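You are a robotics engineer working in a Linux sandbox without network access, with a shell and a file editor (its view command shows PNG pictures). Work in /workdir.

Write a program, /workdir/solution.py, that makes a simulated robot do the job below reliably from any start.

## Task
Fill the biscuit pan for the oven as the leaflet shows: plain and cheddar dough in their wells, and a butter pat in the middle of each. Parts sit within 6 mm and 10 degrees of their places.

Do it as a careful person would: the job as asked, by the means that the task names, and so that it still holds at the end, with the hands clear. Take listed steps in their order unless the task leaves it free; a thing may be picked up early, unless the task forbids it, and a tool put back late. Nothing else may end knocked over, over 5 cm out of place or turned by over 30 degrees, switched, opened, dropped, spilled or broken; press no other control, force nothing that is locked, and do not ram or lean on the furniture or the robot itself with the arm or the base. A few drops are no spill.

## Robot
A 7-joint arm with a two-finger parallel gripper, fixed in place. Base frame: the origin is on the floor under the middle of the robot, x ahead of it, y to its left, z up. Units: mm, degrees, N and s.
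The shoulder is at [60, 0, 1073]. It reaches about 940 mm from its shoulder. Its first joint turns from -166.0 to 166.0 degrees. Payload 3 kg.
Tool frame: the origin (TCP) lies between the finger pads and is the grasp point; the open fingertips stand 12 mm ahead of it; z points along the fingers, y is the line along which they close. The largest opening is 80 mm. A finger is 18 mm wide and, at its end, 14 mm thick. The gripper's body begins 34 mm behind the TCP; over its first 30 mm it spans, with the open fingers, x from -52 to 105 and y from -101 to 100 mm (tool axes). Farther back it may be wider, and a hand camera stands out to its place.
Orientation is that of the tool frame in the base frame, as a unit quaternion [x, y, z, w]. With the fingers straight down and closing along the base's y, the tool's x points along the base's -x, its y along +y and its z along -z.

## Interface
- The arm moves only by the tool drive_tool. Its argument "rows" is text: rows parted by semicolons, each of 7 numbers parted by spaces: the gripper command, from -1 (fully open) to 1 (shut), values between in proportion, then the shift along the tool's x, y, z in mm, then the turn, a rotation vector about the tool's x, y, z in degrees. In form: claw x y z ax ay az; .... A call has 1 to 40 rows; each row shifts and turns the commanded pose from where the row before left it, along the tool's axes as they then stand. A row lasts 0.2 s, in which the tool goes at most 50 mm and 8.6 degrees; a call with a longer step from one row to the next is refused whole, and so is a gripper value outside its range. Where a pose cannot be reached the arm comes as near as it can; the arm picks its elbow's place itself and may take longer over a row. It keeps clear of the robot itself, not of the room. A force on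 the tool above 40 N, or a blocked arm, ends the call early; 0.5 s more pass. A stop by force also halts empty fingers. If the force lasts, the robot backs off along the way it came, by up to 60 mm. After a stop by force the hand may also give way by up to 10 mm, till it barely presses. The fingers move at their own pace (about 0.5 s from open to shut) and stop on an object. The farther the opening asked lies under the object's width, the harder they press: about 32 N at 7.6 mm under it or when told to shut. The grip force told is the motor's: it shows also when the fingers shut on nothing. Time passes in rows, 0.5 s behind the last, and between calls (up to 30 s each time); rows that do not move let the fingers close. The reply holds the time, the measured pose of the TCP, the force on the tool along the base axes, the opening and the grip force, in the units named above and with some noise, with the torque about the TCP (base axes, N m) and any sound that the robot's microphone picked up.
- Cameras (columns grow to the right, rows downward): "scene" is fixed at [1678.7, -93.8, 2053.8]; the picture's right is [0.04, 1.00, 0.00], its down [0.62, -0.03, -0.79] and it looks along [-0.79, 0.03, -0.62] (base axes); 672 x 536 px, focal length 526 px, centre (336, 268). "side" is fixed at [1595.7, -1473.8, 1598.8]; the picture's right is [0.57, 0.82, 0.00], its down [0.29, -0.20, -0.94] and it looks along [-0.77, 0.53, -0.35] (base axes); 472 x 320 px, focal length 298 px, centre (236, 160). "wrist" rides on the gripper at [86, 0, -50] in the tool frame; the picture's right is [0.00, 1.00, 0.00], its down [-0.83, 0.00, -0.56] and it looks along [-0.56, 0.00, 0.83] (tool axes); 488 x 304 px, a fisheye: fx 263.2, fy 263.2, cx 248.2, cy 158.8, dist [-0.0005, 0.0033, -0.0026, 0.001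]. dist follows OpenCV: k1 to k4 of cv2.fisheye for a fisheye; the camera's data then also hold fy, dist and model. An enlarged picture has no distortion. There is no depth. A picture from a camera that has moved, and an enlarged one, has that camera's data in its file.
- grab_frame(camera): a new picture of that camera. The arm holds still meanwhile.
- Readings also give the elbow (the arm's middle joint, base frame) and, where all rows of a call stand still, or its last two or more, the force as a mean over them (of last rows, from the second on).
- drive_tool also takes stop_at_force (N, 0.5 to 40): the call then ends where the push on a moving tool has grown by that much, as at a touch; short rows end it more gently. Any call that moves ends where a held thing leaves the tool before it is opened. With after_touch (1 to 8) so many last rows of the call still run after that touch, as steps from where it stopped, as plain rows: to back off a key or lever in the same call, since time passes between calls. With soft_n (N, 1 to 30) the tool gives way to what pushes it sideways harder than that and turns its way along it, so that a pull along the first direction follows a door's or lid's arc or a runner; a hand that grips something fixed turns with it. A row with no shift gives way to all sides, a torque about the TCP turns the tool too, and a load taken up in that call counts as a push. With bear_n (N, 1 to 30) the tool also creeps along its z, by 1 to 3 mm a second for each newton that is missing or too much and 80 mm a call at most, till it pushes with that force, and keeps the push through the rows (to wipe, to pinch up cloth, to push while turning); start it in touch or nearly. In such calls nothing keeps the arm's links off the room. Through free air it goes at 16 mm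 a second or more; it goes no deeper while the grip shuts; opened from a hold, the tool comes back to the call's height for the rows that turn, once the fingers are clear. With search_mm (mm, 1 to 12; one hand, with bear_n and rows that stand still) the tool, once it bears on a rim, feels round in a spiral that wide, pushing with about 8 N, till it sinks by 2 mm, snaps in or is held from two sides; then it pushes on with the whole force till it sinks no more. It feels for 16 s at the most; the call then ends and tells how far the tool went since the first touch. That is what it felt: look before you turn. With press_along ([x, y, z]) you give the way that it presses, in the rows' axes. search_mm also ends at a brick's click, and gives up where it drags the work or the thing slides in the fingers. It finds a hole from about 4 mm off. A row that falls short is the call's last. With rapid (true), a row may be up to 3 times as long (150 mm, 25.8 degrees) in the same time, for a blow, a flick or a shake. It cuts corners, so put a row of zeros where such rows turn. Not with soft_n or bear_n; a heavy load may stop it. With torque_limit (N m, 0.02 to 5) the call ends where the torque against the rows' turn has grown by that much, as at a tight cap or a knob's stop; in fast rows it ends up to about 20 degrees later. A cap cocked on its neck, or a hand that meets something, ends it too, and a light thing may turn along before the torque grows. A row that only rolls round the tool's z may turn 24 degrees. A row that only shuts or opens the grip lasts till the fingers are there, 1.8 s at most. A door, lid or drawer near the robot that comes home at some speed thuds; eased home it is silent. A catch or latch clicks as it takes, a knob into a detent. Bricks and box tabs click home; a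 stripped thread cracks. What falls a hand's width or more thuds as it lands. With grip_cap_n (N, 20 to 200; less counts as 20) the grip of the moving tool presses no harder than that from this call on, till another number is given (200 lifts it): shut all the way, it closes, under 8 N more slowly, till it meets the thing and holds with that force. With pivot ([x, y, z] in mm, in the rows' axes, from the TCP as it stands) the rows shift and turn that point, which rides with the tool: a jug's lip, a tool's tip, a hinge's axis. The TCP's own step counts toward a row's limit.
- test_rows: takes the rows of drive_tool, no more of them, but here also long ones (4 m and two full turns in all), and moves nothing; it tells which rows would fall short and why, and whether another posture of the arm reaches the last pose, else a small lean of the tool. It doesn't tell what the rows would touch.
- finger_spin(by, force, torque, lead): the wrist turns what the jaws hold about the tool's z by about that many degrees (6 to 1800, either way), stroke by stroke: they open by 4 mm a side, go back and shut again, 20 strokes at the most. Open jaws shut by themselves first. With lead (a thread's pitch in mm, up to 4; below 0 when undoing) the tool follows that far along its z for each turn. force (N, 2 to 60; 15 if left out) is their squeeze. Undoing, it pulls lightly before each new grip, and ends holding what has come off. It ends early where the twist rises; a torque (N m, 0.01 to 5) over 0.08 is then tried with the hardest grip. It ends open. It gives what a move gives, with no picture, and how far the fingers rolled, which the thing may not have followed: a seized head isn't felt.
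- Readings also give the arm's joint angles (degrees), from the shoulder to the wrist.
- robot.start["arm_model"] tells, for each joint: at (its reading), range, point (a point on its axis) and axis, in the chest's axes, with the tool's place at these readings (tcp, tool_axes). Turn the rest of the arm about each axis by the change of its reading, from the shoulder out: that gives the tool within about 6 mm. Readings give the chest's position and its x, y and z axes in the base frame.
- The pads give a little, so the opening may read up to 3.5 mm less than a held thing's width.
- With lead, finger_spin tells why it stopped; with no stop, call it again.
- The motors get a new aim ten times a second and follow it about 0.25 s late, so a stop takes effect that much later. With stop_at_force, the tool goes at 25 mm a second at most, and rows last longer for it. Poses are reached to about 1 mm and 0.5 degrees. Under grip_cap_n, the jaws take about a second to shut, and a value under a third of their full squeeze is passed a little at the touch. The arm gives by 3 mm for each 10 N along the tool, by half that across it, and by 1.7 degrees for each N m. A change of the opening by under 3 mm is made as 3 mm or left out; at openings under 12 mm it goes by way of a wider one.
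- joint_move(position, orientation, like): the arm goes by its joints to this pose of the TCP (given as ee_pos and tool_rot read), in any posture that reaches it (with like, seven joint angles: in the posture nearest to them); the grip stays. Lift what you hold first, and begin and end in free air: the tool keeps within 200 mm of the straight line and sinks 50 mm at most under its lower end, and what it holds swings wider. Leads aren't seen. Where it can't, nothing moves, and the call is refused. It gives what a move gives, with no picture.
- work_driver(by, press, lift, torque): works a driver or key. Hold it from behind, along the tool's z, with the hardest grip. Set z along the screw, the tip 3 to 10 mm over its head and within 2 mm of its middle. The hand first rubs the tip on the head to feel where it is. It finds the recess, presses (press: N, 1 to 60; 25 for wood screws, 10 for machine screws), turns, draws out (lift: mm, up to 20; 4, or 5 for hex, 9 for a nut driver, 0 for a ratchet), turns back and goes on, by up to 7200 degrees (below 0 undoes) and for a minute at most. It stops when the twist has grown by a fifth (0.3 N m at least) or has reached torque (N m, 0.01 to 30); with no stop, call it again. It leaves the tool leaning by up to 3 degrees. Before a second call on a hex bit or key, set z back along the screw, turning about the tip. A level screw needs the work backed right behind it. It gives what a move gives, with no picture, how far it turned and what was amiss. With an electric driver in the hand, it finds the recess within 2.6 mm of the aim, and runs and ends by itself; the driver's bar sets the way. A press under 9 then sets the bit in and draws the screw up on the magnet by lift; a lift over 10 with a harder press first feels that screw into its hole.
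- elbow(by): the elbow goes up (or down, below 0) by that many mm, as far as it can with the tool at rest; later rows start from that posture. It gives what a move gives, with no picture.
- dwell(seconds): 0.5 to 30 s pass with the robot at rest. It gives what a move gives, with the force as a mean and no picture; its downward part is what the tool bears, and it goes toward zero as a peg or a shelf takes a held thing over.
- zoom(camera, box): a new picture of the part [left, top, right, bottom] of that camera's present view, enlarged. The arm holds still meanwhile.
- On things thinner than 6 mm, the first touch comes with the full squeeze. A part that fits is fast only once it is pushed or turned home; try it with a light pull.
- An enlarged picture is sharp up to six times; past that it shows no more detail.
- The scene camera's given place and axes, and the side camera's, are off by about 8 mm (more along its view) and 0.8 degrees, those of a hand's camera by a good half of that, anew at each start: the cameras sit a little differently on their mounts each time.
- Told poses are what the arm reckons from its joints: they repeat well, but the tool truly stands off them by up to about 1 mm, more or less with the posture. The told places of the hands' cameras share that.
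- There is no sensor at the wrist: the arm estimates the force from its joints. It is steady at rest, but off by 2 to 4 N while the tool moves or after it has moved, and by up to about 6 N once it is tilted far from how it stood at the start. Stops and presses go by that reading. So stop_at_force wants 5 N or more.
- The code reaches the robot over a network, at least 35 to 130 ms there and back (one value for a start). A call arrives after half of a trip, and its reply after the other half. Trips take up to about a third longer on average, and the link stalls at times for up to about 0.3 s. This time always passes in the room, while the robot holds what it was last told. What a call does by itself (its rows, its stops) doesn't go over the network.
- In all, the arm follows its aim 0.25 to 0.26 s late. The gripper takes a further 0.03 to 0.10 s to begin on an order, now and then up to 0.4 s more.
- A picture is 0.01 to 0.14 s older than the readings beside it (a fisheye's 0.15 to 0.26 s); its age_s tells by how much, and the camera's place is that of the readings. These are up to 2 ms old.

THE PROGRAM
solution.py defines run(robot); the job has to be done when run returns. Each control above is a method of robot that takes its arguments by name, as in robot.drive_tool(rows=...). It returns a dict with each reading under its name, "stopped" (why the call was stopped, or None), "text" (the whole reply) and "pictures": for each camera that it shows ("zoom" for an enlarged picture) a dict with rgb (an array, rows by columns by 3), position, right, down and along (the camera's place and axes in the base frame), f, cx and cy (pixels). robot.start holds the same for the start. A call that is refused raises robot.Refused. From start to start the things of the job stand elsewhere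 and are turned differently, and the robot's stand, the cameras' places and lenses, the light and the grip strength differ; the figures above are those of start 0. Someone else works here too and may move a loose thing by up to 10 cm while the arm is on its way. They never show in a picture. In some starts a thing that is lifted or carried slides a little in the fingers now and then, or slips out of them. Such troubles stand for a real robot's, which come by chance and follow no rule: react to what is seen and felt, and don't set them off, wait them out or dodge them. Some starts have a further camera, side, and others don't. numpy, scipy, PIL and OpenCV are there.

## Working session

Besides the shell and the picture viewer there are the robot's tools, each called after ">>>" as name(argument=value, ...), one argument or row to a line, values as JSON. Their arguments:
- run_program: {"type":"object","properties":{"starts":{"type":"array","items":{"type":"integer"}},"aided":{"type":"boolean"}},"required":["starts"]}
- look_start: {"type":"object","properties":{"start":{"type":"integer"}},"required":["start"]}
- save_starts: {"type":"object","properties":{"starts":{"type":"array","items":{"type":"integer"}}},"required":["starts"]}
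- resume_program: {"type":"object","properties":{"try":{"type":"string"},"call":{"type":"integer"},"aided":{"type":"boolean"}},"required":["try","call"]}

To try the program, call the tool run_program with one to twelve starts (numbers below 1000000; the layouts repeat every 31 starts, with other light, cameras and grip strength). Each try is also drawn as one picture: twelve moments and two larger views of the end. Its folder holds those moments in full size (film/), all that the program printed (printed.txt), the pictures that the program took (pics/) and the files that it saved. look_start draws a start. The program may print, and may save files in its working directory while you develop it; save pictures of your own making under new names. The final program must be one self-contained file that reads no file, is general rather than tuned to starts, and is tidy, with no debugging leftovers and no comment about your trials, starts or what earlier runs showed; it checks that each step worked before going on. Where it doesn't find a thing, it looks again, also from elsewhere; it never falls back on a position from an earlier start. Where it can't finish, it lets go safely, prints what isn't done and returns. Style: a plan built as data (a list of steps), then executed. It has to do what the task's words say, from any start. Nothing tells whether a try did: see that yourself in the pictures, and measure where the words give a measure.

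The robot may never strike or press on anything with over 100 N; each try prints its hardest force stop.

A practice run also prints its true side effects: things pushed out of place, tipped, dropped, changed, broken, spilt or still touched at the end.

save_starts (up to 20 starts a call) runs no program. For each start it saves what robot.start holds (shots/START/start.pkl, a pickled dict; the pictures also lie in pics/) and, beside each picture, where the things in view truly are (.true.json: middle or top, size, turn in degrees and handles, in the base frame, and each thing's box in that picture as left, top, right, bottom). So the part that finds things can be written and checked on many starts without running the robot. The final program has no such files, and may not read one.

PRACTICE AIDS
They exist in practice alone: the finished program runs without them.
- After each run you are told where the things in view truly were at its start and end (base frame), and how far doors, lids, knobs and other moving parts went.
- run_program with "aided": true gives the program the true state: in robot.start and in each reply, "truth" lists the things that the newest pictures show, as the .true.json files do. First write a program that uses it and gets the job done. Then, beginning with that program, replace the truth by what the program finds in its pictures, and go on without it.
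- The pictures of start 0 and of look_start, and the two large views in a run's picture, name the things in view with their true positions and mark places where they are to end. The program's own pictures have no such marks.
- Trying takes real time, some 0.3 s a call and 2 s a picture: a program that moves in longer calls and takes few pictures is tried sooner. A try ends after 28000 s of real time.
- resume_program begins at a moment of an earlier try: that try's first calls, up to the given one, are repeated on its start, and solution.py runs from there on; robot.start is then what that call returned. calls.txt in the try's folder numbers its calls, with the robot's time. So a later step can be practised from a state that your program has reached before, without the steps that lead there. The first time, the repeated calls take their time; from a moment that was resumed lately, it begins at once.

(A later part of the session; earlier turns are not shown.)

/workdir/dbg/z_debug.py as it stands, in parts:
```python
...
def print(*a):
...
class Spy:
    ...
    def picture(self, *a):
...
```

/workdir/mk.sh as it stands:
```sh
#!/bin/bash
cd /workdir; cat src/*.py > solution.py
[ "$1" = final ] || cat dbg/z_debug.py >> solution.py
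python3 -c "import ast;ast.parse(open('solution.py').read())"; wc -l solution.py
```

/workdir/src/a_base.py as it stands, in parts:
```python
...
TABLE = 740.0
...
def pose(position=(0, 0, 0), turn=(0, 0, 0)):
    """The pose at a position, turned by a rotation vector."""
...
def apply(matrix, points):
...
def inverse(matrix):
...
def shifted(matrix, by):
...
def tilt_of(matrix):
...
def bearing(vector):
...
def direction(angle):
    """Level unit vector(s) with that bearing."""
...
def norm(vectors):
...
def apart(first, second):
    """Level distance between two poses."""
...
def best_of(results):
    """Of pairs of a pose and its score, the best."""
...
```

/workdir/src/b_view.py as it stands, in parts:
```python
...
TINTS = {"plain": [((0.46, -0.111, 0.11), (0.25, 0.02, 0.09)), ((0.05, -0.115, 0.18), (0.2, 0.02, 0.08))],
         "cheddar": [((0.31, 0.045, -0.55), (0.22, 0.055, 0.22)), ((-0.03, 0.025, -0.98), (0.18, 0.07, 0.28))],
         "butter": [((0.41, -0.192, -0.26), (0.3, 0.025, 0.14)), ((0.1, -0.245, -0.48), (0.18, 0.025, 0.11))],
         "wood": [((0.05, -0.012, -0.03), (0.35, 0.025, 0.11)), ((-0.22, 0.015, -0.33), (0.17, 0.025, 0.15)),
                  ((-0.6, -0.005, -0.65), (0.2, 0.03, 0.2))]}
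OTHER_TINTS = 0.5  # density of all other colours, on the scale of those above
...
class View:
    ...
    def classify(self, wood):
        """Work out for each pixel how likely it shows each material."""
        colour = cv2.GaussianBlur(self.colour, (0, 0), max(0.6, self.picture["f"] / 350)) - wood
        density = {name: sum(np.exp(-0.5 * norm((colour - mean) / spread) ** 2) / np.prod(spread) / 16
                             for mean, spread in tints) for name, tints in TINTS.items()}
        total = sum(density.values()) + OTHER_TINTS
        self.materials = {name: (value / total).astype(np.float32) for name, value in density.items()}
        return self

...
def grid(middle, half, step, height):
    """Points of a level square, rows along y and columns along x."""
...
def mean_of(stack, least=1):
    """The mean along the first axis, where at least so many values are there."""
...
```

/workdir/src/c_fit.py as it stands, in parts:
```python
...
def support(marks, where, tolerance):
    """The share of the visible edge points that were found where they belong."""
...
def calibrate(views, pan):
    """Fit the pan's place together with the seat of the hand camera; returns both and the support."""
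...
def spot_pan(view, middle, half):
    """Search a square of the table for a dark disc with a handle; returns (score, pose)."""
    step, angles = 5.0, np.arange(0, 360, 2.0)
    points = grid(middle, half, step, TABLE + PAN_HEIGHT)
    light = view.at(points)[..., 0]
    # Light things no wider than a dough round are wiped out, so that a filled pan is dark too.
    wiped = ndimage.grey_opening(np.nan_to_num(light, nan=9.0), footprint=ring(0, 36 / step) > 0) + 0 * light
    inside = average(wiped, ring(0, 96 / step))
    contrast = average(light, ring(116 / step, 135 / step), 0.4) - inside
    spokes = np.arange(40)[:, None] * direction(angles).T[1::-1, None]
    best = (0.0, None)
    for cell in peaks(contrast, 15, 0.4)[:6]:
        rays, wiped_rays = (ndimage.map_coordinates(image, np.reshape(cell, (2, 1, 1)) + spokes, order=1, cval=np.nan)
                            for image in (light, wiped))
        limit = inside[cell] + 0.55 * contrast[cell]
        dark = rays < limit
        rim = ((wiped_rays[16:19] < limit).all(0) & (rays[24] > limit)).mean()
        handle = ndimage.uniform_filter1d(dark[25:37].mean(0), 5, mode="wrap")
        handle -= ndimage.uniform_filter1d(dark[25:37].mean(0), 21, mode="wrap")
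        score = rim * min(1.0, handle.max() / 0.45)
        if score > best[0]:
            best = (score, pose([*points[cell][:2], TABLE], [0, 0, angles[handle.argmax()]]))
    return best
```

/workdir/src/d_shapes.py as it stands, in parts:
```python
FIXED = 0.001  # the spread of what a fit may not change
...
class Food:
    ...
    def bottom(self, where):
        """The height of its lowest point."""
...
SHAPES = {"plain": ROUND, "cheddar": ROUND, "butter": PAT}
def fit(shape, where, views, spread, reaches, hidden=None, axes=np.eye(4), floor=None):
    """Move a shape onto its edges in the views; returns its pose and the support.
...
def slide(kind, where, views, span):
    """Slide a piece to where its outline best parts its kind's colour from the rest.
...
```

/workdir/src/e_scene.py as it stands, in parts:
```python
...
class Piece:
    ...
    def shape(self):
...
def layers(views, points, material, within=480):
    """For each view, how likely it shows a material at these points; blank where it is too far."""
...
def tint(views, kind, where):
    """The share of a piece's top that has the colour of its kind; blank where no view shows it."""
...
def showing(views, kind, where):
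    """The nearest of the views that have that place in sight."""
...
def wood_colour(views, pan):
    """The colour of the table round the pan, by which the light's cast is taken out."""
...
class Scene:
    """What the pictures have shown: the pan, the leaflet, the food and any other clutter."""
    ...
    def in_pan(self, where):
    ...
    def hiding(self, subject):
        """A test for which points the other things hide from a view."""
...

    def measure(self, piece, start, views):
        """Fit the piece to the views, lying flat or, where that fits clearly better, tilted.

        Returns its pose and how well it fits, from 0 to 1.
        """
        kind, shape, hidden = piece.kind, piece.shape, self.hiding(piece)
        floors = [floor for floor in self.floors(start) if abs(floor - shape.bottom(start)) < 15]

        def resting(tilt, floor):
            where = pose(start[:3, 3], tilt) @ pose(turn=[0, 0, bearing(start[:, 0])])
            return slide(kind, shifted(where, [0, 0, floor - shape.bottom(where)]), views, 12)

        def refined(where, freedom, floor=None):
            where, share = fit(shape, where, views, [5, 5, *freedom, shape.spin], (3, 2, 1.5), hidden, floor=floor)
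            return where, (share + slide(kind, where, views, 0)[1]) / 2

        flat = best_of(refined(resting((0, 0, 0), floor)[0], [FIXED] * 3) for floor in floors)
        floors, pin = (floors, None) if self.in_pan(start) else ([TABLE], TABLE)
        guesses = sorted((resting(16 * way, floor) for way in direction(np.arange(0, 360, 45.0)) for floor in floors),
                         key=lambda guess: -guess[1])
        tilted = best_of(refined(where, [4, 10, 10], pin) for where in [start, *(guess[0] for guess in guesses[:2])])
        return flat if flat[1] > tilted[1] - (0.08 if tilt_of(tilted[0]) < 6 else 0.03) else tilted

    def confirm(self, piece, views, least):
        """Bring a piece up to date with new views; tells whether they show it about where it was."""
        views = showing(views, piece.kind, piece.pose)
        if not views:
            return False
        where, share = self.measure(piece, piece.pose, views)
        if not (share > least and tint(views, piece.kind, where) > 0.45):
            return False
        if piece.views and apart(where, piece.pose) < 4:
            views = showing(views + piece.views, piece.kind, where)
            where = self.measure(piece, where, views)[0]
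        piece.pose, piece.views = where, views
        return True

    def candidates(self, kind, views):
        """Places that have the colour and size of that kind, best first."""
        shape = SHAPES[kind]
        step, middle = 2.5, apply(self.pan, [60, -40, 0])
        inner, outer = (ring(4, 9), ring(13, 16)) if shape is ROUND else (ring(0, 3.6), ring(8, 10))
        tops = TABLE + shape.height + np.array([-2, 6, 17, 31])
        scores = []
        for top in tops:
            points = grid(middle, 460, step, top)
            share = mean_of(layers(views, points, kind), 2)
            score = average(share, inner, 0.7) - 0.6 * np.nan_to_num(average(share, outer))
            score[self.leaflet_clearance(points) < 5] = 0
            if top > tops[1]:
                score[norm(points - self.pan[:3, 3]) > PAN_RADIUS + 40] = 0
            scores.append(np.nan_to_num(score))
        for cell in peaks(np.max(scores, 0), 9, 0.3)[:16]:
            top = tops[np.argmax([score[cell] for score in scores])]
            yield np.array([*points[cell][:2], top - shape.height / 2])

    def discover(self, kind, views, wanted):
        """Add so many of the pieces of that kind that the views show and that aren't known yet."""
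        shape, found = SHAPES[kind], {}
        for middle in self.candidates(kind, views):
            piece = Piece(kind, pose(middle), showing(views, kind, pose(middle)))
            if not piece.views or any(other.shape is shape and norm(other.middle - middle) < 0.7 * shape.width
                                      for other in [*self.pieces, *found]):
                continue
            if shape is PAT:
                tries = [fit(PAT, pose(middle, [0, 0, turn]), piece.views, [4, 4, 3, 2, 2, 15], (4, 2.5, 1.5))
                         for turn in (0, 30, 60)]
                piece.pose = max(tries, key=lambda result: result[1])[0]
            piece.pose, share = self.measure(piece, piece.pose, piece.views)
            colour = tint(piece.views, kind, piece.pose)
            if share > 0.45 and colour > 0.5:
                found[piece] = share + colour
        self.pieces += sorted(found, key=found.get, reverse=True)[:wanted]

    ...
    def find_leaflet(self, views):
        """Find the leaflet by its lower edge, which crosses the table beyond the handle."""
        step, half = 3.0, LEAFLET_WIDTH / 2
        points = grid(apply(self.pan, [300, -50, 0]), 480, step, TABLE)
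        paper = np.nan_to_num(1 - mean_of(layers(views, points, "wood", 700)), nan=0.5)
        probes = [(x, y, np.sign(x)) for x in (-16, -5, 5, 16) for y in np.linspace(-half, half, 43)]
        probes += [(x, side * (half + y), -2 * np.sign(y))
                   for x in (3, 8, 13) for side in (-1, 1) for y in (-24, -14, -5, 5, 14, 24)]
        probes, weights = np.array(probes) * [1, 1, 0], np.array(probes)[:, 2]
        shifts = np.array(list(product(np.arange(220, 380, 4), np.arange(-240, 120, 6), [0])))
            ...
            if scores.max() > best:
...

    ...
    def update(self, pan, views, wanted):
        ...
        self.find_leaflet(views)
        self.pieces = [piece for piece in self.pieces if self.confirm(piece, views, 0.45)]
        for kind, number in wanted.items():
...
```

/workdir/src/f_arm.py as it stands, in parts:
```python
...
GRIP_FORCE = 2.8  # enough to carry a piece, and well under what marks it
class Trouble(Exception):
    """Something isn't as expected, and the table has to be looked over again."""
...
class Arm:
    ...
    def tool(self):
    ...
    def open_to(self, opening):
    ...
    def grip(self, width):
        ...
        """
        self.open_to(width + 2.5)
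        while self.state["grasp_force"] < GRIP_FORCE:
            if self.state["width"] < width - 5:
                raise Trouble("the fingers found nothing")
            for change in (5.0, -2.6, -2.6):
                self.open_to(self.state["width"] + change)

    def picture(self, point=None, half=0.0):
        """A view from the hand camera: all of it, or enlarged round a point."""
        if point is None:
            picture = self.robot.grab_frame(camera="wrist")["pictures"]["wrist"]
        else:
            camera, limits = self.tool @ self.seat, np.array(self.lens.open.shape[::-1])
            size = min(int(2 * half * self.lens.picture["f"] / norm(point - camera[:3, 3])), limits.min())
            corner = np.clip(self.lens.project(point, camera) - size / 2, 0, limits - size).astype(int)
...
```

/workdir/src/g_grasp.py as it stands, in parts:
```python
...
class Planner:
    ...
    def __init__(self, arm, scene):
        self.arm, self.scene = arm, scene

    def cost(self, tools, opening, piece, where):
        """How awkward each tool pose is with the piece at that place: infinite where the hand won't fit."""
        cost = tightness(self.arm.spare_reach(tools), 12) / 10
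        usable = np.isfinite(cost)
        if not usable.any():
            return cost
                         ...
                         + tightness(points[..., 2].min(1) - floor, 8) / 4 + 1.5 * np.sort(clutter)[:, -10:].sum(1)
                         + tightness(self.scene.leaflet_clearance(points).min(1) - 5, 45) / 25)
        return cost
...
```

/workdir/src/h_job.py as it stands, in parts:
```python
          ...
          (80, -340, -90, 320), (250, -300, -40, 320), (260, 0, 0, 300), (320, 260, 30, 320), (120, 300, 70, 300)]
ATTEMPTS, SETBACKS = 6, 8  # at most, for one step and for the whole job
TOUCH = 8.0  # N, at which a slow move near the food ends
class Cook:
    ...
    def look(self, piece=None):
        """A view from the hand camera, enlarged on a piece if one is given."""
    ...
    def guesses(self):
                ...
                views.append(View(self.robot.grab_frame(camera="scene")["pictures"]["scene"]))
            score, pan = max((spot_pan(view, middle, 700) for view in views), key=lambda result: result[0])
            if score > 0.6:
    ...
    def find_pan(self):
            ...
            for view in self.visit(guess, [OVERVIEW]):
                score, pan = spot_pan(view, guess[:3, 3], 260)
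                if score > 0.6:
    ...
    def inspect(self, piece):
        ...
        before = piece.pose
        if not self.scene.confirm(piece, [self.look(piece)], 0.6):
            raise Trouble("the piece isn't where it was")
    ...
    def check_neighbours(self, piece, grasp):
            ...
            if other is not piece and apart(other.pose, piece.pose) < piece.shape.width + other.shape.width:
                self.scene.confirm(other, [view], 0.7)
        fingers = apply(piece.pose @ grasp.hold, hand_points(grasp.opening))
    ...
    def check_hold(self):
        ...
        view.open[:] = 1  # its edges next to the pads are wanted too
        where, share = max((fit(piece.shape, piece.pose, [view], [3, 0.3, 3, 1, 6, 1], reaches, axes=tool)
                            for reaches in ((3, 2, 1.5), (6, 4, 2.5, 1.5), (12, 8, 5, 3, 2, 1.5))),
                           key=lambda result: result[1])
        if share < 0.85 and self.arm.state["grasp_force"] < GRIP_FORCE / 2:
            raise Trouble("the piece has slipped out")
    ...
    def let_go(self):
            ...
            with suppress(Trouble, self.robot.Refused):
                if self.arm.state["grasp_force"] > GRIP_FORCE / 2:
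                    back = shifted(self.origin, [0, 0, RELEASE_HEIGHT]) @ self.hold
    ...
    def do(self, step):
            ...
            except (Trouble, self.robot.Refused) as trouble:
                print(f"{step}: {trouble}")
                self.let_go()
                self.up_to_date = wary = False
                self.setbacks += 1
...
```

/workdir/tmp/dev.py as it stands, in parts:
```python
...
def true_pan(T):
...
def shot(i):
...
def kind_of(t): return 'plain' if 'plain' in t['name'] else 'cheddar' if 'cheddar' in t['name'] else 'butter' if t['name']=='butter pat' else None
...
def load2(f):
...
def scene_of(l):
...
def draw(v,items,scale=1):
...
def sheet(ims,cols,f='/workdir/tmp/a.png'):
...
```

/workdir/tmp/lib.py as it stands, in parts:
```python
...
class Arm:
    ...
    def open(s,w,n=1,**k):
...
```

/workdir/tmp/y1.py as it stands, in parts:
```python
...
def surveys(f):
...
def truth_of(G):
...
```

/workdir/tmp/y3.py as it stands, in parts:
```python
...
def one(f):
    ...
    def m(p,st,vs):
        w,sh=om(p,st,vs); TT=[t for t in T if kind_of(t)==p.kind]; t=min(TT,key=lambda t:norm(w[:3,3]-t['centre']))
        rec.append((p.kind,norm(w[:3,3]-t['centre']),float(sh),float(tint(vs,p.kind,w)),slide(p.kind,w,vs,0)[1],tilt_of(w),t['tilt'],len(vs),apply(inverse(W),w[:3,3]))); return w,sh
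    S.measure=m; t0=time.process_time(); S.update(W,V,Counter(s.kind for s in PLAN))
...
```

```bash
cd /workdir && python3 - <<'E'
def sub(f,a,b):
    s=open(f).read(); assert s.count(a)==1,(f,a,s.count(a)); open(f,'w').write(s.replace(a,b))
sub('src/b_view.py','''"wood": [((0.05, -0.012, -0.03), (0.35, 0.025, 0.11)), ((-0.22, 0.015, -0.33), (0.17, 0.025, 0.15)),
                  ((-0.6, -0.005, -0.65), (0.2, 0.03, 0.2))]}''','''"wood": [((0.2, -0.022, 0.02), (0.22, 0.022, 0.075)), ((-0.18, 0.0, -0.05), (0.26, 0.027, 0.12)),
                  ((-0.25, 0.015, -0.33), (0.17, 0.025, 0.15)), ((-0.6, -0.005, -0.65), (0.2, 0.03, 0.2))]}''')
E
cat > tmp/y4.py <<'E'
exec(open('/workdir/tmp/y1.py').read().split('def one')[0])
ims=[]
for arg in sys.argv[1:]:
    r,*ns=arg.split(':')
    G=surveys(f'/workdir/runs/{r}/log.pkl')[0][:12]; T=truth_of(G); V=[l['view'] for l in G]
    W,M,sup=calibrate(V,true_pan(T)); wood=wood_colour(V,W); V=[v.classify(wood) for v in V]
    for n in ns:
        v=V[int(n)]; m=np.dstack([v.materials[k] for k in ('plain','butter','cheddar')])*255+v.materials['wood'][...,None]*70
        ims+= [v.picture['rgb'][...,::-1].copy(), m.clip(0,255).astype(np.uint8)]
sheet(ims,4)
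E
python3 tmp/y4.py 023_start2:2:3:6:9 023_start13:3:5
```

```text
(no output)
```

View /workdir/tmp/a.png

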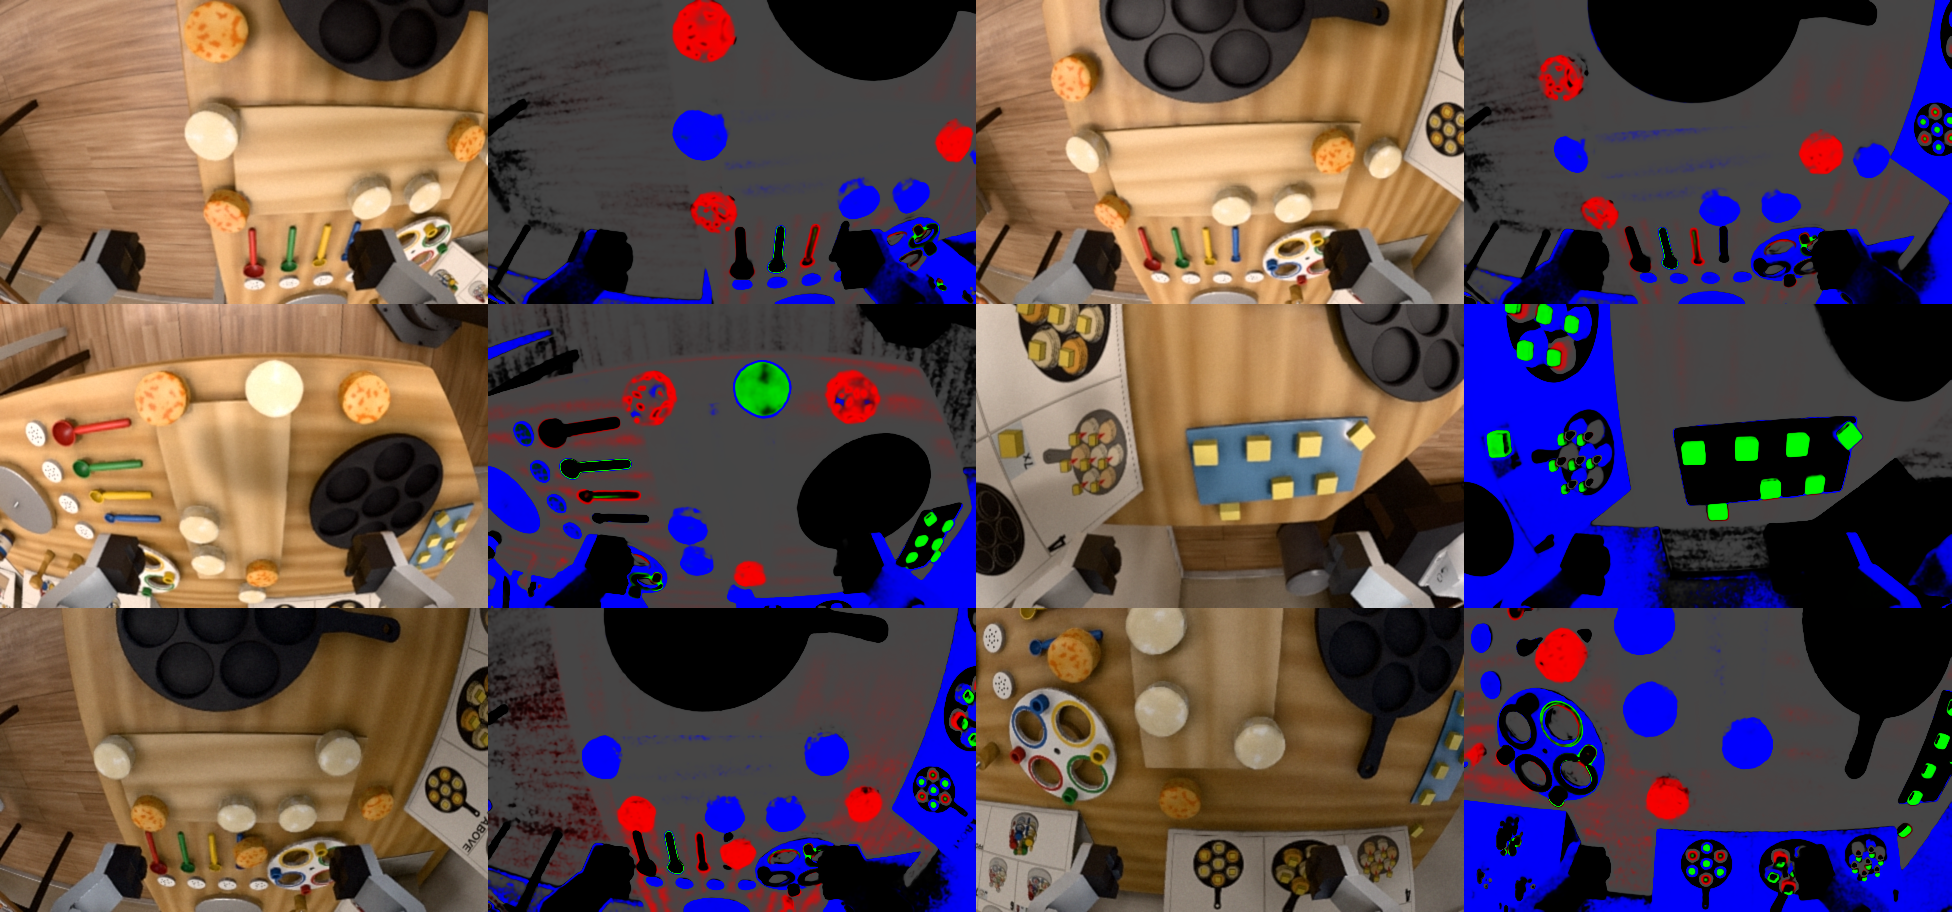

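```bash
cd /workdir && python3 - <<'E'
def sub(f,a,b):
    s=open(f).read(); assert s.count(a)==1,(f,a,s.count(a)); open(f,'w').write(s.replace(a,b))
sub('src/b_view.py','''        density = {name: sum(np.exp(-0.5 * norm((colour - mean) / spread) ** 2) / np.prod(spread) / 16
                             for mean, spread in tints) for name, tints in TINTS.items()}
        total = sum(density.values()) + OTHER_TINTS
        self.materials = {name: (value / total).astype(np.float32) for name, value in density.items()}
''','''        glaring = self.rgb[..., 0] > 246  # such pixels are redder than they show

        def density(mean, spread):
            off = (colour - np.float32(mean)) / np.float32(spread)
            off[glaring & (off[..., 1] < 0), 1] /= 4
            return np.exp(-0.5 * np.einsum("...i,...i", off, off)) / np.float32(16 * np.prod(spread))

        densities = {name: sum(density(*tint) for tint in tints) for name, tints in TINTS.items()}
        total = sum(densities.values()) + OTHER_TINTS
        self.materials = {name: (value / total).astype(np.float32) for name, value in densities.items()}
''')
sub('src/e_scene.py','''            colour = tint(piece.views, kind, piece.pose)
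            if share > 0.45 and colour > 0.5:
                found[piece] = share + colour
''','''            if share > 0.4 and tint(piece.views, kind, piece.pose) > 0.3:
                found[piece] = share
''')
sub('src/e_scene.py','tint(views, piece.kind, where) > 0.45','tint(views, piece.kind, where) > 0.3')
sub('src/e_scene.py','self.confirm(piece, views, 0.45)','self.confirm(piece, views, 0.4)')
E
cat > tmp/y5.py <<'E'
exec(open('/workdir/tmp/y1.py').read().split('def one')[0])
def one(r):
    out=[]; st={k:[] for k in SHAPES}; neg=[]; t0=time.process_time(); n=0
    for l in load2(r):
        if l['tag']!='inspect': continue
        S,p=scene_of(l); v=l['view']; n+=1
        w,sh=S.measure(p,p.pose,[v]); ti=float(tint([v],p.kind,w))
        T=[t for t in l['truth'] or [] if kind_of(t)==p.kind]
        if not T: continue
        t=min(T,key=lambda t:norm(w[:3,3]-t['centre'])); e=w[:3,3]-t['centre']
        st[p.kind].append((sh,ti,norm(e[:2])))
        if norm(e)>3 or abs(tilt_of(w)-t['tilt'])>5 or sh<0.6: out.append(f"   {l['n']} {p.kind} e{e.round(1)} tilt {tilt_of(w):.0f}/{t['tilt']} sc {sh:.2f} tint {ti:.2f}")
    return f"{r} {(time.process_time()-t0)/n:.2f}s "+' '.join(f"{k}: sc {np.min(a,0)[0]:.2f}/{np.median(a,0)[0]:.2f} tint {np.min(a,0)[1]:.2f}" for k,a in st.items() if a)+'\n'+'\n'.join(out)
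F=[f.split('/')[-2] for a in sys.argv[1:] for f in sorted(glob.glob(f'/workdir/runs/{a}*/log.pkl'))]
with Pool(2) as P:
    for r in P.imap(one,F): print(r,flush=True)
E
export OMP_NUM_THREADS=1; python3 tmp/y3.py 023; python3 tmp/y5.py 02[23]
```

```text
023_start10 n14 cpu 12
  plain good [0.79, 0.86, 0.86, 0.72] tint min 0.99 | false [(.33, 0.91 .3, 0.51)]
  cheddar good [0.7, 0.67, 0.52] tint min 0.86 | false []
  butter good [0.89, 0.88, 0.81, 0.87, 0.8, 0.91, 0.9] tint min 0.97 | false []
023_start13 n14 cpu 12
  plain good [0.95, 0.85, 0.83, 0.84] tint min 0.99 | false []
  cheddar good [0.7, 0.78, 0.59] tint min 0.95 | false []
  butter good [0.87, 0.64, 0.84, 0.81, 0.84, 0.84, 0.71] tint min 0.84 | false []
023_start2 n14 cpu 12
  plain good [0.72, 0.67, 0.65, 0.67] tint min 0.93 | false []
  cheddar good [0.67, 0.66, 0.55] tint min 0.57 | false []
  butter good [0.94, 0.94, 0.8, 0.91, 0.75, 0.84, 0.85] tint min 0.96 | false []
022_start1 0.21s plain: sc 0.79/0.84 tint 0.98 cheddar: sc 0.72/0.90 tint 0.78 butter: sc 0.78/0.99 tint 0.75

023_start10 0.28s plain: sc 0.79/0.83 tint 0.94 cheddar: sc 0.72/0.81 tint 0.52 butter: sc 0.77/0.93 tint 0.84
   188 plain e[-2.6 -2.7 -4.1] tilt 10/0 sc 1.00 tint 1.00
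   193 plain e[-2.7 -3.1 -4.4] tilt 9/0 sc 0.93 tint 0.99
   242 plain e[-2.9 -0.5 -4.1] tilt 10/0 sc 0.99 tint 1.00
   416 cheddar e[-0.1  0.5  1.5] tilt 0/15 sc 0.91 tint 0.80
   447 cheddar e[-0.2  0.2  1.5] tilt 0/15 sc 0.85 tint 0.76
   474 cheddar e[0.4 0.3 1.5] tilt 0/15 sc 0.75 tint 0.52
   501 cheddar e[-0.4  0.7  1.5] tilt 0/15 sc 0.75 tint 0.52
   528 cheddar e[-0.3  0.5  1.5] tilt 0/15 sc 0.78 tint 0.57
   555 cheddar e[-0.   0.8  1.5] tilt 0/15 sc 0.84 tint 0.64
   582 butter e[-2.7  1.8  5.6] tilt 34/0 sc 0.90 tint 0.99
   897 cheddar e[0.  0.4 1.5] tilt 0/15 sc 0.81 tint 0.58
   924 cheddar e[-0.4  0.8  1.5] tilt 0/15 sc 0.84 tint 0.63
023_start13 0.25s plain: sc 0.75/0.82 tint 0.99 cheddar: sc 0.71/0.87 tint 0.86 butter: sc 0.80/0.89 tint 0.79
   387 butter e[ 4.2 -5.1 -1.4] tilt 30/0 sc 0.87 tint 0.99
   392 butter e[ 6.9 -8.2 -1.8] tilt 26/0 sc 0.83 tint 0.89
   569 butter e[-8.3  9.6 -1.7] tilt 27/0 sc 0.82 tint 0.79
023_start2 0.26s plain: sc 0.79/0.88 tint 0.94 cheddar: sc 0.47/0.75 tint 0.18
   105 plain e[-1.5 -2.8 -4.2] tilt 10/0 sc 0.94 tint 1.00
   135 plain e[-1.5 -1.7 -4.4] tilt 9/0 sc 0.95 tint 0.94
   366 cheddar e[ 4.3 10.8 -5. ] tilt 0/14 sc 0.47 tint 0.30
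   394 cheddar e[ 0.4 -1.6  0. ] tilt 13/14 sc 0.60 tint 0.18
   500 cheddar e[9.1 4.8 0.9] tilt 16/14 sc 0.49 tint 0.46
```

```bash
cd /workdir && cat > tmp/w6.py <<'E'
exec(open('/workdir/tmp/dev.py').read())
ims=[]
for arg in sys.argv[1:]:
    r,*ns=arg.split(':')
    for l in load2(r):
      if str(l['n']) in ns:
        S,p=scene_of(l); v=l['view']; it=[]
        if p is not None:
            w0=v.tool@inverse(l['extra']['hold']) if l['tag'] in('hold','pan') else p.pose
            it=[(p.shape,w0,(0,0,255))]
            if l['tag']=='inspect':
                w,sh=S.measure(p,w0,[v]); it.append((p.shape,w,(255,0,0)))
                T=[t for t in l['truth'] or [] if kind_of(t)==p.kind]; t=min(T,key=lambda t:norm(w[:3,3]-t['centre'])) if T else None
                print(r,l['n'],p.kind,w0[:3,3],round(tilt_of(w0)),'->',w[:3,3],round(tilt_of(w)),'sup',round(sh,2),'tint',tint([v],p.kind,w).round(2),'lean',round(180-tilt_of(v.tool)),t and (t['centre'],t['tilt']))
        im=draw(v,it)
        if p is not None and v.materials:
            m=cv2.resize((v.materials[p.kind]*255).astype(np.uint8),None,fx=1/3,fy=1/3); im[:m.shape[0],:m.shape[1]]=m[...,None]
        ims.append(im)
sheet(ims,3)
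E
python3 tmp/w6.py 023_start10:188:582 023_start13:387 023_start2:105:394:500
```

```text
023_start10 188 plain [784.3  478.45 761.5 ] 0 -> [782.44 477.26 757.9 ] 10 sup 1.0 tint 1.0 lean 30 ([785.0, 480.0, 762.0], 0)
023_start10 582 butter [358.85 368.51 746.5 ] 0 -> [357.26 369.76 751.58] 34 sup 0.9 tint 0.99 lean 0 ([360.0, 368.0, 746.0], 0)
023_start13 387 butter [540.44 155.51 754.  ] 0 -> [545.19 149.95 751.64] 30 sup 0.87 tint 0.99 lean 0 ([541.0, 155.0, 753.0], 0)
023_start2 105 plain [774.36 463.48 761.5 ] 0 -> [772.48 462.17 757.85] 10 sup 0.94 tint 1.0 lean 22 ([774.0, 465.0, 762.0], 0)
023_start2 394 cheddar [785.83 199.52 760.55] 13 -> [787.4  198.37 759.01] 13 sup 0.6 tint 0.18 lean 14 ([787.0, 200.0, 759.0], 14)
023_start2 500 cheddar [787.1  199.38 757.12] 25 -> [796.11 204.76 759.94] 16 sup 0.49 tint 0.46 lean 24 ([787.0, 200.0, 759.0], 14)
```

View /workdir/tmp/a.png

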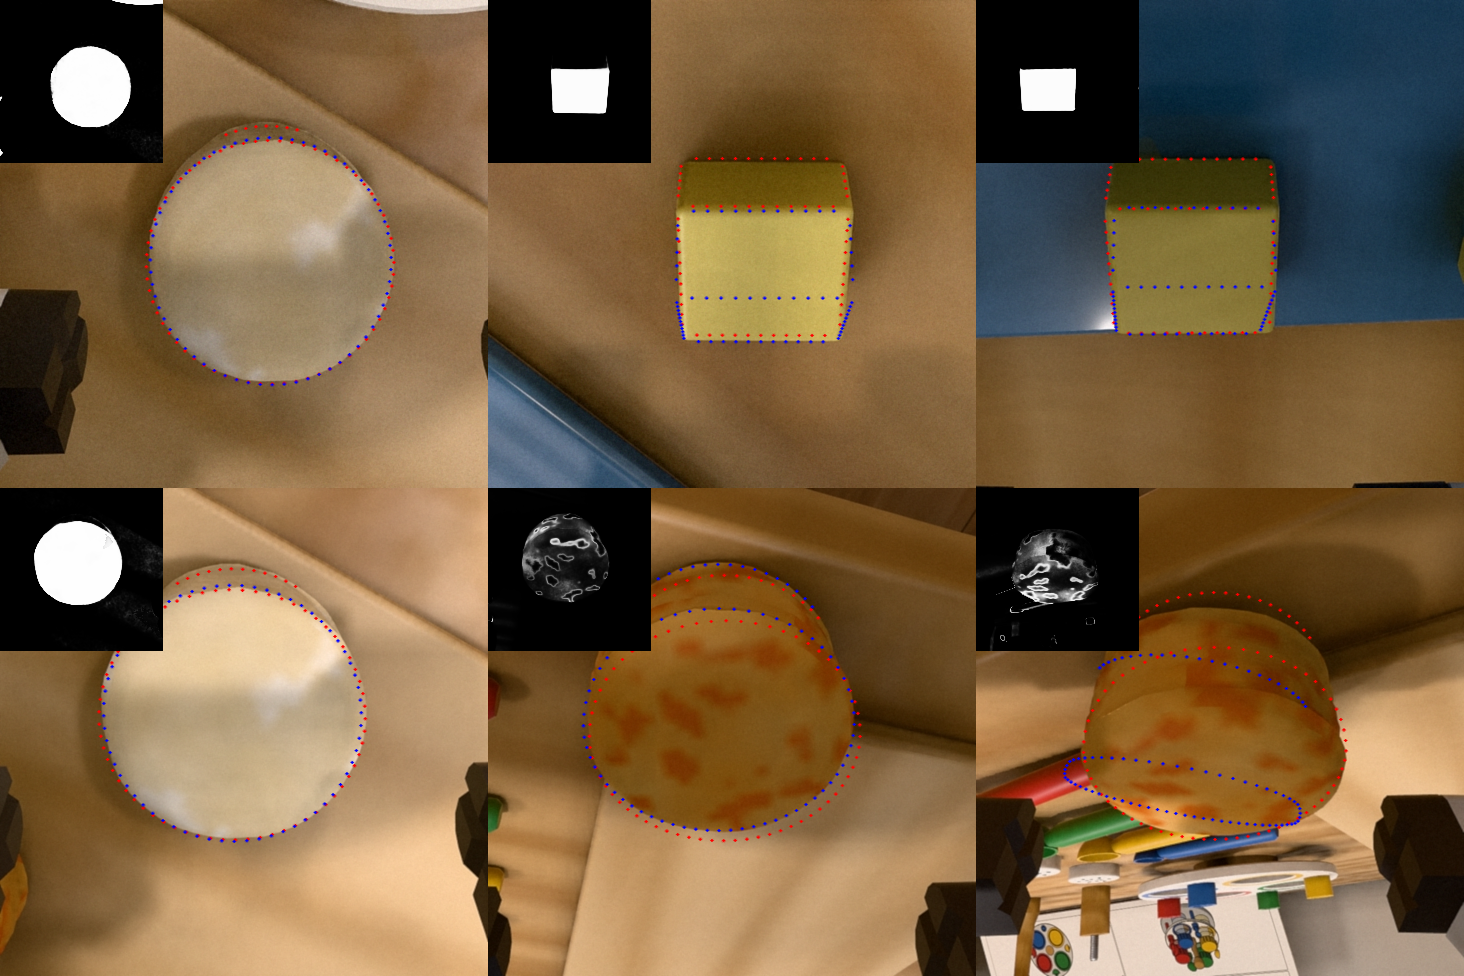

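```bash
cd /workdir && python3 - <<'E'
def sub(f,a,b):
    s=open(f).read(); assert s.count(a)==1,(f,a,s.count(a)); open(f,'w').write(s.replace(a,b))
s=open('src/e_scene.py').read()
i=s.index('    def measure('); j=s.index('    def candidates(')
s=s[:i]+'''    def measure(self, piece, start, views):
        """Fit the piece to the views, lying flat or, where that fits clearly better, tilted.

        Returns its pose and the support.
        """
        kind, shape, hidden = piece.kind, piece.shape, self.hiding(piece)
        floors = [floor for floor in self.floors(start) if abs(floor - shape.bottom(start)) < 15]

        def resting(floor, tilt=(0, 0, 0)):
            where = pose(start[:3, 3], tilt) @ pose(turn=[0, 0, bearing(start[:, 0])])
            return shifted(where, [0, 0, floor - shape.bottom(where)])

        def refined(where, freedom, reach, floor=None):
            return fit(shape, where, views, [5, 5, *freedom, shape.spin], (reach, 2.5, 1.5), hidden, floor=floor)

        flat = best_of(result for where in map(resting, floors)
                       for result in (refined(where, [FIXED] * 3, 6),
                                      refined(slide(kind, where, views, 12)[0], [FIXED] * 3, 3)))
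        floors, pin = (floors, None) if self.in_pan(start) else ([TABLE], TABLE)
        guesses = sorted((slide(kind, resting(floor, 16 * way), views, 12)
                          for way in direction(np.arange(0, 360, 45.0)) for floor in floors), key=lambda pair: -pair[1])
        tilted = best_of([refined(start, [4, 10, 10], 3, pin), refined(start, [4, 10, 10], 6, pin),
                          *(refined(guess, [4, 10, 10], 3, pin) for guess, _ in guesses[:3])])
        return flat if flat[1] > tilted[1] - (0.12 if tilt_of(tilted[0]) < 6 else 0.04) else tilted

    def confirm(self, piece, views, least, least_tint):
        """Bring a piece up to date with new views; tells whether they show it about where it was."""
        views = showing(views, piece.kind, piece.pose)
        if not views:
            return False
        where, share = self.measure(piece, piece.pose, views)
        if not (share > least and tint(views, piece.kind, where) > least_tint):
            return False
        if piece.views and apart(where, piece.pose) < 4:
            views = showing(views + piece.views, piece.kind, where)
            where = self.measure(piece, where, views)[0]
        piece.pose, piece.views = where, views
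        return True

'''+s[j:]
open('src/e_scene.py','w').write(s)
sub('src/e_scene.py','''            if share > 0.4 and tint(piece.views, kind, piece.pose) > 0.3:
                found[piece] = share
''','''            score = (share + slide(kind, piece.pose, piece.views, 0)[1]) / 2
            if score > 0.4 and tint(piece.views, kind, piece.pose) > 0.3:
                found[piece] = score
''')
sub('src/e_scene.py','self.confirm(piece, views, 0.4)','self.confirm(piece, views, 0.5, 0.5)')
sub('src/h_job.py','[self.look(piece)], 0.6)','[self.look(piece)], 0.6, 0.12)')
sub('src/h_job.py','[view], 0.7)','[view], 0.7, 0.3)')
sub('src/b_view.py','''((-0.03, 0.025, -0.98), (0.18, 0.07, 0.28))],''','''((-0.03, 0.025, -0.98), (0.18, 0.07, 0.28)),
                     ((-0.25, 0.11, -1.45), (0.25, 0.08, 0.35))],''')
s=open('tmp/y3.py').read().replace("rec.append((p.kind,norm(w[:3,3]-t['centre']),float(sh),","rec.append((p.kind,norm(w[:3,3]-t['centre']),float(sh+slide(p.kind,w,vs,0)[1])/2,")
open('tmp/y3.py','w').write(s)
E
export OMP_NUM_THREADS=1; python3 tmp/y3.py 023 016_start4[145]; python3 tmp/y5.py 02[23]
```

```text
023_start10 n14 cpu 16
  plain good [0.79, 0.86, 0.86, 0.72] tint min 0.99 | false [(.3, 0.51)]
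  cheddar good [0.71, 0.68, 0.54] tint min 0.86 | false []
  butter good [0.9, 0.89, 0.81, 0.87, 0.8, 0.91, 0.9] tint min 0.97 | false []
023_start13 n14 cpu 16
  plain good [0.95, 0.85, 0.83, 0.84] tint min 0.99 | false [(.31, 0.44)]
  cheddar good [0.71, 0.78, 0.6] tint min 0.95 | false []
  butter good [0.87, 0.64, 0.84, 0.81, 0.84, 0.84, 0.73] tint min 0.84 | false []
023_start2 n14 cpu 16
  plain good [0.72, 0.67, 0.65, 0.67] tint min 0.93 | false []
  cheddar good [0.67, 0.68, 0.56] tint min 0.62 | false []
  butter good [0.95, 0.94, 0.8, 0.91, 0.75, 0.84, 0.85] tint min 0.96 | false []
016_start41 n13 cpu 10
  plain good [0.71, 0.68, 0.8, 0.55] tint min 0.98 | false []
  cheddar good [0.69, 0.73] tint min 0.94 | false []
  butter good [0.9, 0.79, 0.86, 0.93, 0.84, 0.86, 0.87] tint min 0.97 | false []
016_start44 n13 cpu 11
  plain good [0.79, 0.85, 0.83, 0.77] tint min 0.96 | false [(.31, 0.99)]
  cheddar good [0.62, 0.7] tint min 0.92 | false []
  butter good [0.73, 0.88, 0.77, 0.85, 0.83, 0.65, 0.81] tint min 0.97 | false []
016_start45 n13 cpu 11
  plain good [0.76, 0.81, 0.69] tint min 0.99 | false []
  cheddar good [0.73, 0.76, 0.65] tint min 0.89 | false []
  butter good [0.81, 0.89, 0.9, 0.79, 0.87, 0.81, 0.77] tint min 0.97 | false []
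022_start1 0.26s plain: sc 0.87/1.00 tint 0.98 cheddar: sc 0.90/0.99 tint 0.79 butter: sc 0.97/1.00 tint 0.75

023_start10 0.32s plain: sc 0.93/0.98 tint 0.94 cheddar: sc 0.97/0.98 tint 0.58 butter: sc 0.98/1.00 tint 0.84
   416 cheddar e[-0.2  0.5  1.5] tilt 0/15 sc 1.00 tint 0.85
   447 cheddar e[-0.2  0.2  1.5] tilt 0/15 sc 0.97 tint 0.82
   501 cheddar e[-0.4  0.7  1.5] tilt 0/15 sc 0.98 tint 0.62
   528 cheddar e[-0.3  0.5  1.5] tilt 0/15 sc 0.98 tint 0.68
   555 cheddar e[-0.   0.8  1.5] tilt 0/15 sc 0.98 tint 0.72
   897 cheddar e[0.  0.4 1.5] tilt 0/15 sc 0.98 tint 0.69
   924 cheddar e[-0.4  0.8  1.5] tilt 0/15 sc 0.97 tint 0.72
023_start13 0.32s plain: sc 0.95/0.98 tint 0.99 cheddar: sc 0.95/0.97 tint 0.87 butter: sc 1.00/1.00 tint 0.98

023_start2 0.33s plain: sc 0.93/0.99 tint 0.94 cheddar: sc 0.76/0.99 tint 0.33
   500 cheddar e[-0.2 -3.7  2.5] tilt 0/14 sc 0.76 tint 0.41
```

```bash
cd /workdir && cat > tmp/y6.py <<'E'
exec(open('/workdir/tmp/y1.py').read().split('def one')[0])
ims=[]
for arg in sys.argv[1:]:
    r,k=arg.split(':'); i=int(r.split('start')[1])%31
    G=surveys(f'/workdir/runs/{r}/log.pkl')[int(k)][:12]; T=truth_of(G); V=[l['view'] for l in G]
    W,M,sup=calibrate(V,true_pan(T)); wood=wood_colour(V,W); V=[v.classify(wood) for v in V]
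    S=Scene(); S.pan=W; S.find_leaflet(V)
    lf=[t for t in shot(i)[1] if t['name']=='leaflet']
    tl=pose([*lf[0]['centre'][:2],TABLE],[0,0,lf[0]['yaw']+90])@pose([-96.5,0,0]) if lf else None
    pts=apply(W,grid([300,-50],400,2,0))
    paper=np.nan_to_num(1-mean_of(layers(V,pts,'wood',700)),nan=0.5)
    im=np.repeat((paper*255).astype(np.uint8)[...,None],3,2).copy()
    for P,c in ((tl,(0,200,0)),(S.leaflet,(0,0,255))):
        if P is not None:
            q=(apply(inverse(W)@P,[[0,-210,0],[0,210,0]])[:,:2]-[-100,-450])/2; cv2.line(im,tuple(q[0].astype(int).tolist()),tuple(q[1].astype(int).tolist()),c,1)
            print(r,c,(inverse(W)@P)[:2,3],round(bearing((inverse(W)@P)[:,0]),1))
    ims.append(im)
sheet(ims,4)
E
python3 tmp/y6.py 023_start13:0 023_start13:1 023_start2:0 023_start10:0
```

```text
023_start13 (0, 0, 255) [312. -66.] -1.5
023_start13 (0, 0, 255) [312. -66.] -1.5
023_start2 (0, 0, 255) [300.  12.] -4.5
023_start10 (0, 0, 255) [304. -78.] 4.5
```

View /workdir/tmp/a.png

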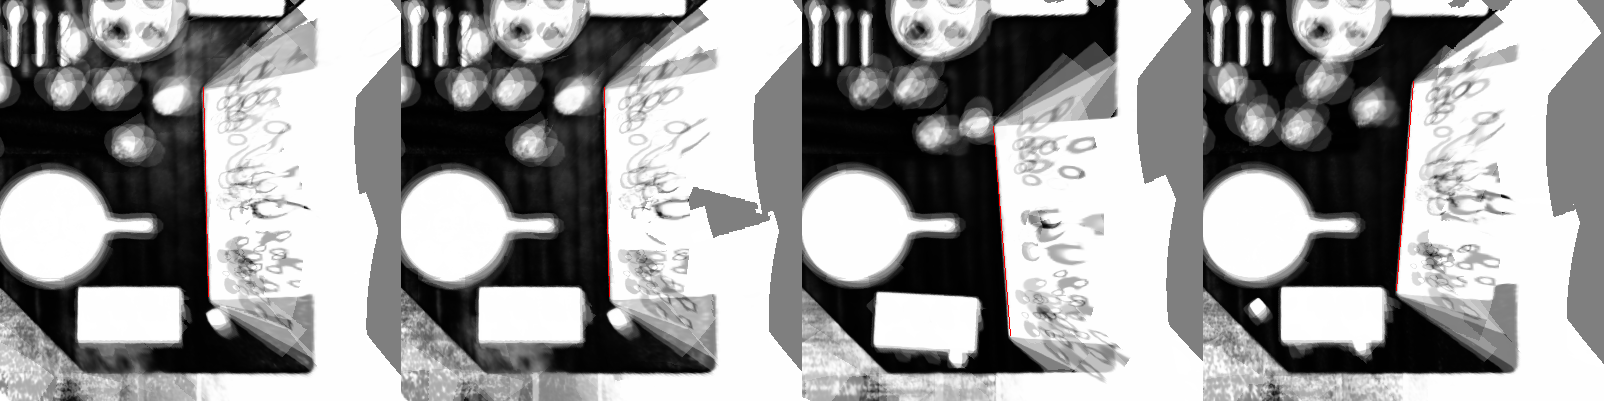

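```bash
cd /workdir && sed -n 816,860p runs/023_start10/calls.txt | cut -c1-200 | head -14; ls runs/023_start10 | head; grep took runs/02[23]*/notes.txt | awk '{print $1,$3,$5,$(NF-2),$NF}' | sed 's/runs.//; s/.notes.txt://' | tr '\n' ';'
```

```text
816 1094.1 s drive_tool
817 1095.1 s drive_tool
818 1096.0 s drive_tool
819 1097.3 s drive_tool
820 1098.6 s drive_tool
821 1099.7 s drive_tool
822 1100.5 s drive_tool
823 1101.9 s drive_tool
824 1102.9 s drive_tool
825 1104.3 s drive_tool
826 1105.1 s drive_tool
827 1106.1 s drive_tool
828 1107.5 s drive_tool
829 1108.3 s drive_tool
calls.txt
film
film.png
log.pkl
notes.txt
pics
printed.txt
solution.py
023_start10 58 0 53.1 2.5;023_start10 119 0 53.4 2.7;023_start10 175 0 53.7 2.8;023_start10 233 30 53.7 2.4;023_start10 278 0 53.7 2.5;023_start10 321 0 53.7 2.5;023_start10 403 0 53.4 2.9;023_start10 606 0 23.7 2.5;023_start10 664 12 23.4 2.5;023_start10 710 0 23.4 2.0;023_start10 753 0 23.4 2.4;023_start10 796 0 23.4 2.5;023_start10 860 0 23.4 2.6;023_start13 52 0 53.6 3.9;023_start13 105 0 53.1 3.6;023_start13 139 0 52.9 3.0;023_start13 176 0 52.9 3.1;023_start13 213 0 53.4 4.0;023_start13 247 0 53.6 3.8;023_start13 312 0 53.1 3.4;023_start13 374 12 52.9 3.1;023_start13 411 0 23.5 3.3;023_start13 445 0 23.7 2.6;023_start13 479 0 23.7 2.4;023_start13 513 0 23.7 2.8;023_start13 547 0 23.7 2.7;023_start2 55 0 54.0 2.8;023_start2 92 12 53.3 2.6;023_start2 126 22 53.4 2.9;023_start2 177 12 53.3 3.6;023_start2 208 30 53.8 2.7;023_start2 244 12 53.8 3.1;023_start2 284 0 53.2 2.8;023_start2 478 12 53.4 2.6;
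```

```bash
cd /workdir && python3 - <<'E'
def sub(f,a,b):
    s=open(f).read(); assert s.count(a)==1,(f,a,s.count(a)); open(f,'w').write(s.replace(a,b))
sub('src/f_arm.py','''        self.open_to(width + 2.5)
        while self.state["grasp_force"] < GRIP_FORCE:
            if self.state["width"] < width - 5:
                raise Trouble("the fingers found nothing")
            for change in (5.0, -2.6, -2.6):
                self.open_to(self.state["width"] + change)
''','''        self.open_to(width + 2.5)
        touches = 0
        for _ in range(16):
            touches += self.holds_something()
            if self.state["grasp_force"] > GRIP_FORCE or touches == 4 or self.state["width"] < width - 5:
                break
            for change in (5.0, -2.6, -2.6):
                self.open_to(self.state["width"] + change)
        if not self.holds_something():
            raise Trouble("the fingers found nothing")

    def holds_something(self):
        return self.state["grasp_force"] > GRIP_FORCE / 2.5
''')
sub('src/h_job.py','if share < 0.85 and self.arm.state["grasp_force"] < GRIP_FORCE / 2:','if share < 0.85 and not self.arm.holds_something():')
sub('src/h_job.py','if self.arm.state["grasp_force"] > GRIP_FORCE / 2:','if self.arm.holds_something():')
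sub('src/h_job.py','ATTEMPTS, SETBACKS = 6, 8','ATTEMPTS, SETBACKS = 6, 12')
sub('src/h_job.py','''                print(f"{step}: {trouble}")
''','''                print(f"{step}: {trouble}")
                self.planner.failed.append(self.arm.tool)
''')
sub('src/g_grasp.py','''        self.arm, self.scene = arm, scene
''','''        self.arm, self.scene = arm, scene
        self.failed = []  # tool poses in which something went wrong
''')
sub('src/g_grasp.py','''        usable = np.isfinite(cost)
''','''        for tool in self.failed:
            cost += 15 * ((norm((tools - tool)[:, :2, 3]) < 30) & (norm((tools - tool)[:, :3, :3]).max(1) < 0.45))
        usable = np.isfinite(cost)
''')
sub('src/e_scene.py','1 - mean_of(layers(views, points, "wood", 700)), nan=0.5)','1 - np.fmax.reduce(layers(views, points, "wood", 700)), nan=0.5)')
sub('src/e_scene.py','''        piece.pose = max(tries, key=lambda result: result[1])[0]''','''        piece.pose = best_of(tries)[0]''')
sub('src/h_job.py','''        where, share = max((fit(piece.shape, piece.pose, [view], [3, 0.3, 3, 1, 6, 1], reaches, axes=tool)
                            for reaches in ((3, 2, 1.5), (6, 4, 2.5, 1.5), (12, 8, 5, 3, 2, 1.5))),
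                           key=lambda result: result[1])''','''        where, share = best_of(fit(piece.shape, piece.pose, [view], [3, 0.3, 3, 1, 6, 1], reaches, axes=tool)
                               for reaches in ((3, 2, 1.5), (6, 4, 2.5, 1.5), (12, 8, 5, 3, 2, 1.5)))''')
sub('src/h_job.py','''            score, pan = max((spot_pan(view, middle, 700) for view in views), key=lambda result: result[0])''','''            pan, score = best_of(spot_pan(view, middle, 700) for view in views)''')
sub('src/h_job.py','score, pan = spot_pan(view, guess','pan, score = spot_pan(view, guess')
sub('src/c_fit.py','returns (score, pose)."""','returns its pose and a score."""')
sub('src/c_fit.py','''    best = (0.0, None)
''','''    found = []
''')
sub('src/c_fit.py','''        score = rim * min(1.0, handle.max() / 0.45)
        if score > best[0]:
            best = (score, pose([*points[cell][:2], TABLE], [0, 0, angles[handle.argmax()]]))
    return best
''','''        found.append((pose([*points[cell][:2], TABLE], [0, 0, angles[handle.argmax()]]),
                      rim * min(1.0, handle.max() / 0.45)))
    return best_of(found)
''')
E
export OMP_NUM_THREADS=1; python3 tmp/y6.py 023_start13:0 023_start13:1 023_start2:0 023_start10:0 022_start1:0; python3 tmp/y1.py all 02[23]; ./mk.sh
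```

```text
023_start13 (0, 0, 255) [316. -60.] -1.5
023_start13 (0, 0, 255) [316. -60.] -1.5
023_start2 (0, 0, 255) [300.  12.] -4.5
023_start10 (0, 0, 255) [304. -72.] 4.5
022_start1 (0, 0, 255) [ 312. -114.] 3.0
022_start1 n14 ntilt0 16s leaf None []
022_start1 n14 ntilt0 12s leaf None []
023_start10 n14 ntilt3 16s leaf (array([ 7., -0.]), np.float64(0.4)) []
023_start10 n14 ntilt1 12s leaf None ['c[-2. -1.  1.] 0/15']
023_start13 n14 ntilt1 14s leaf None []
023_start13 n14 ntilt0 13s leaf None []
023_start2 n14 ntilt3 14s leaf None []
023_start2 n14 ntilt2 13s leaf None []
1394 solution.py
```

```bash
cd /workdir && sed -i 's/leaflet_clearance(points).min(1) - 5, 45)/leaflet_clearance(points).min(1) - 8, 42)/' src/g_grasp.py && ./mk.sh
```

```text
1394 solution.py
```

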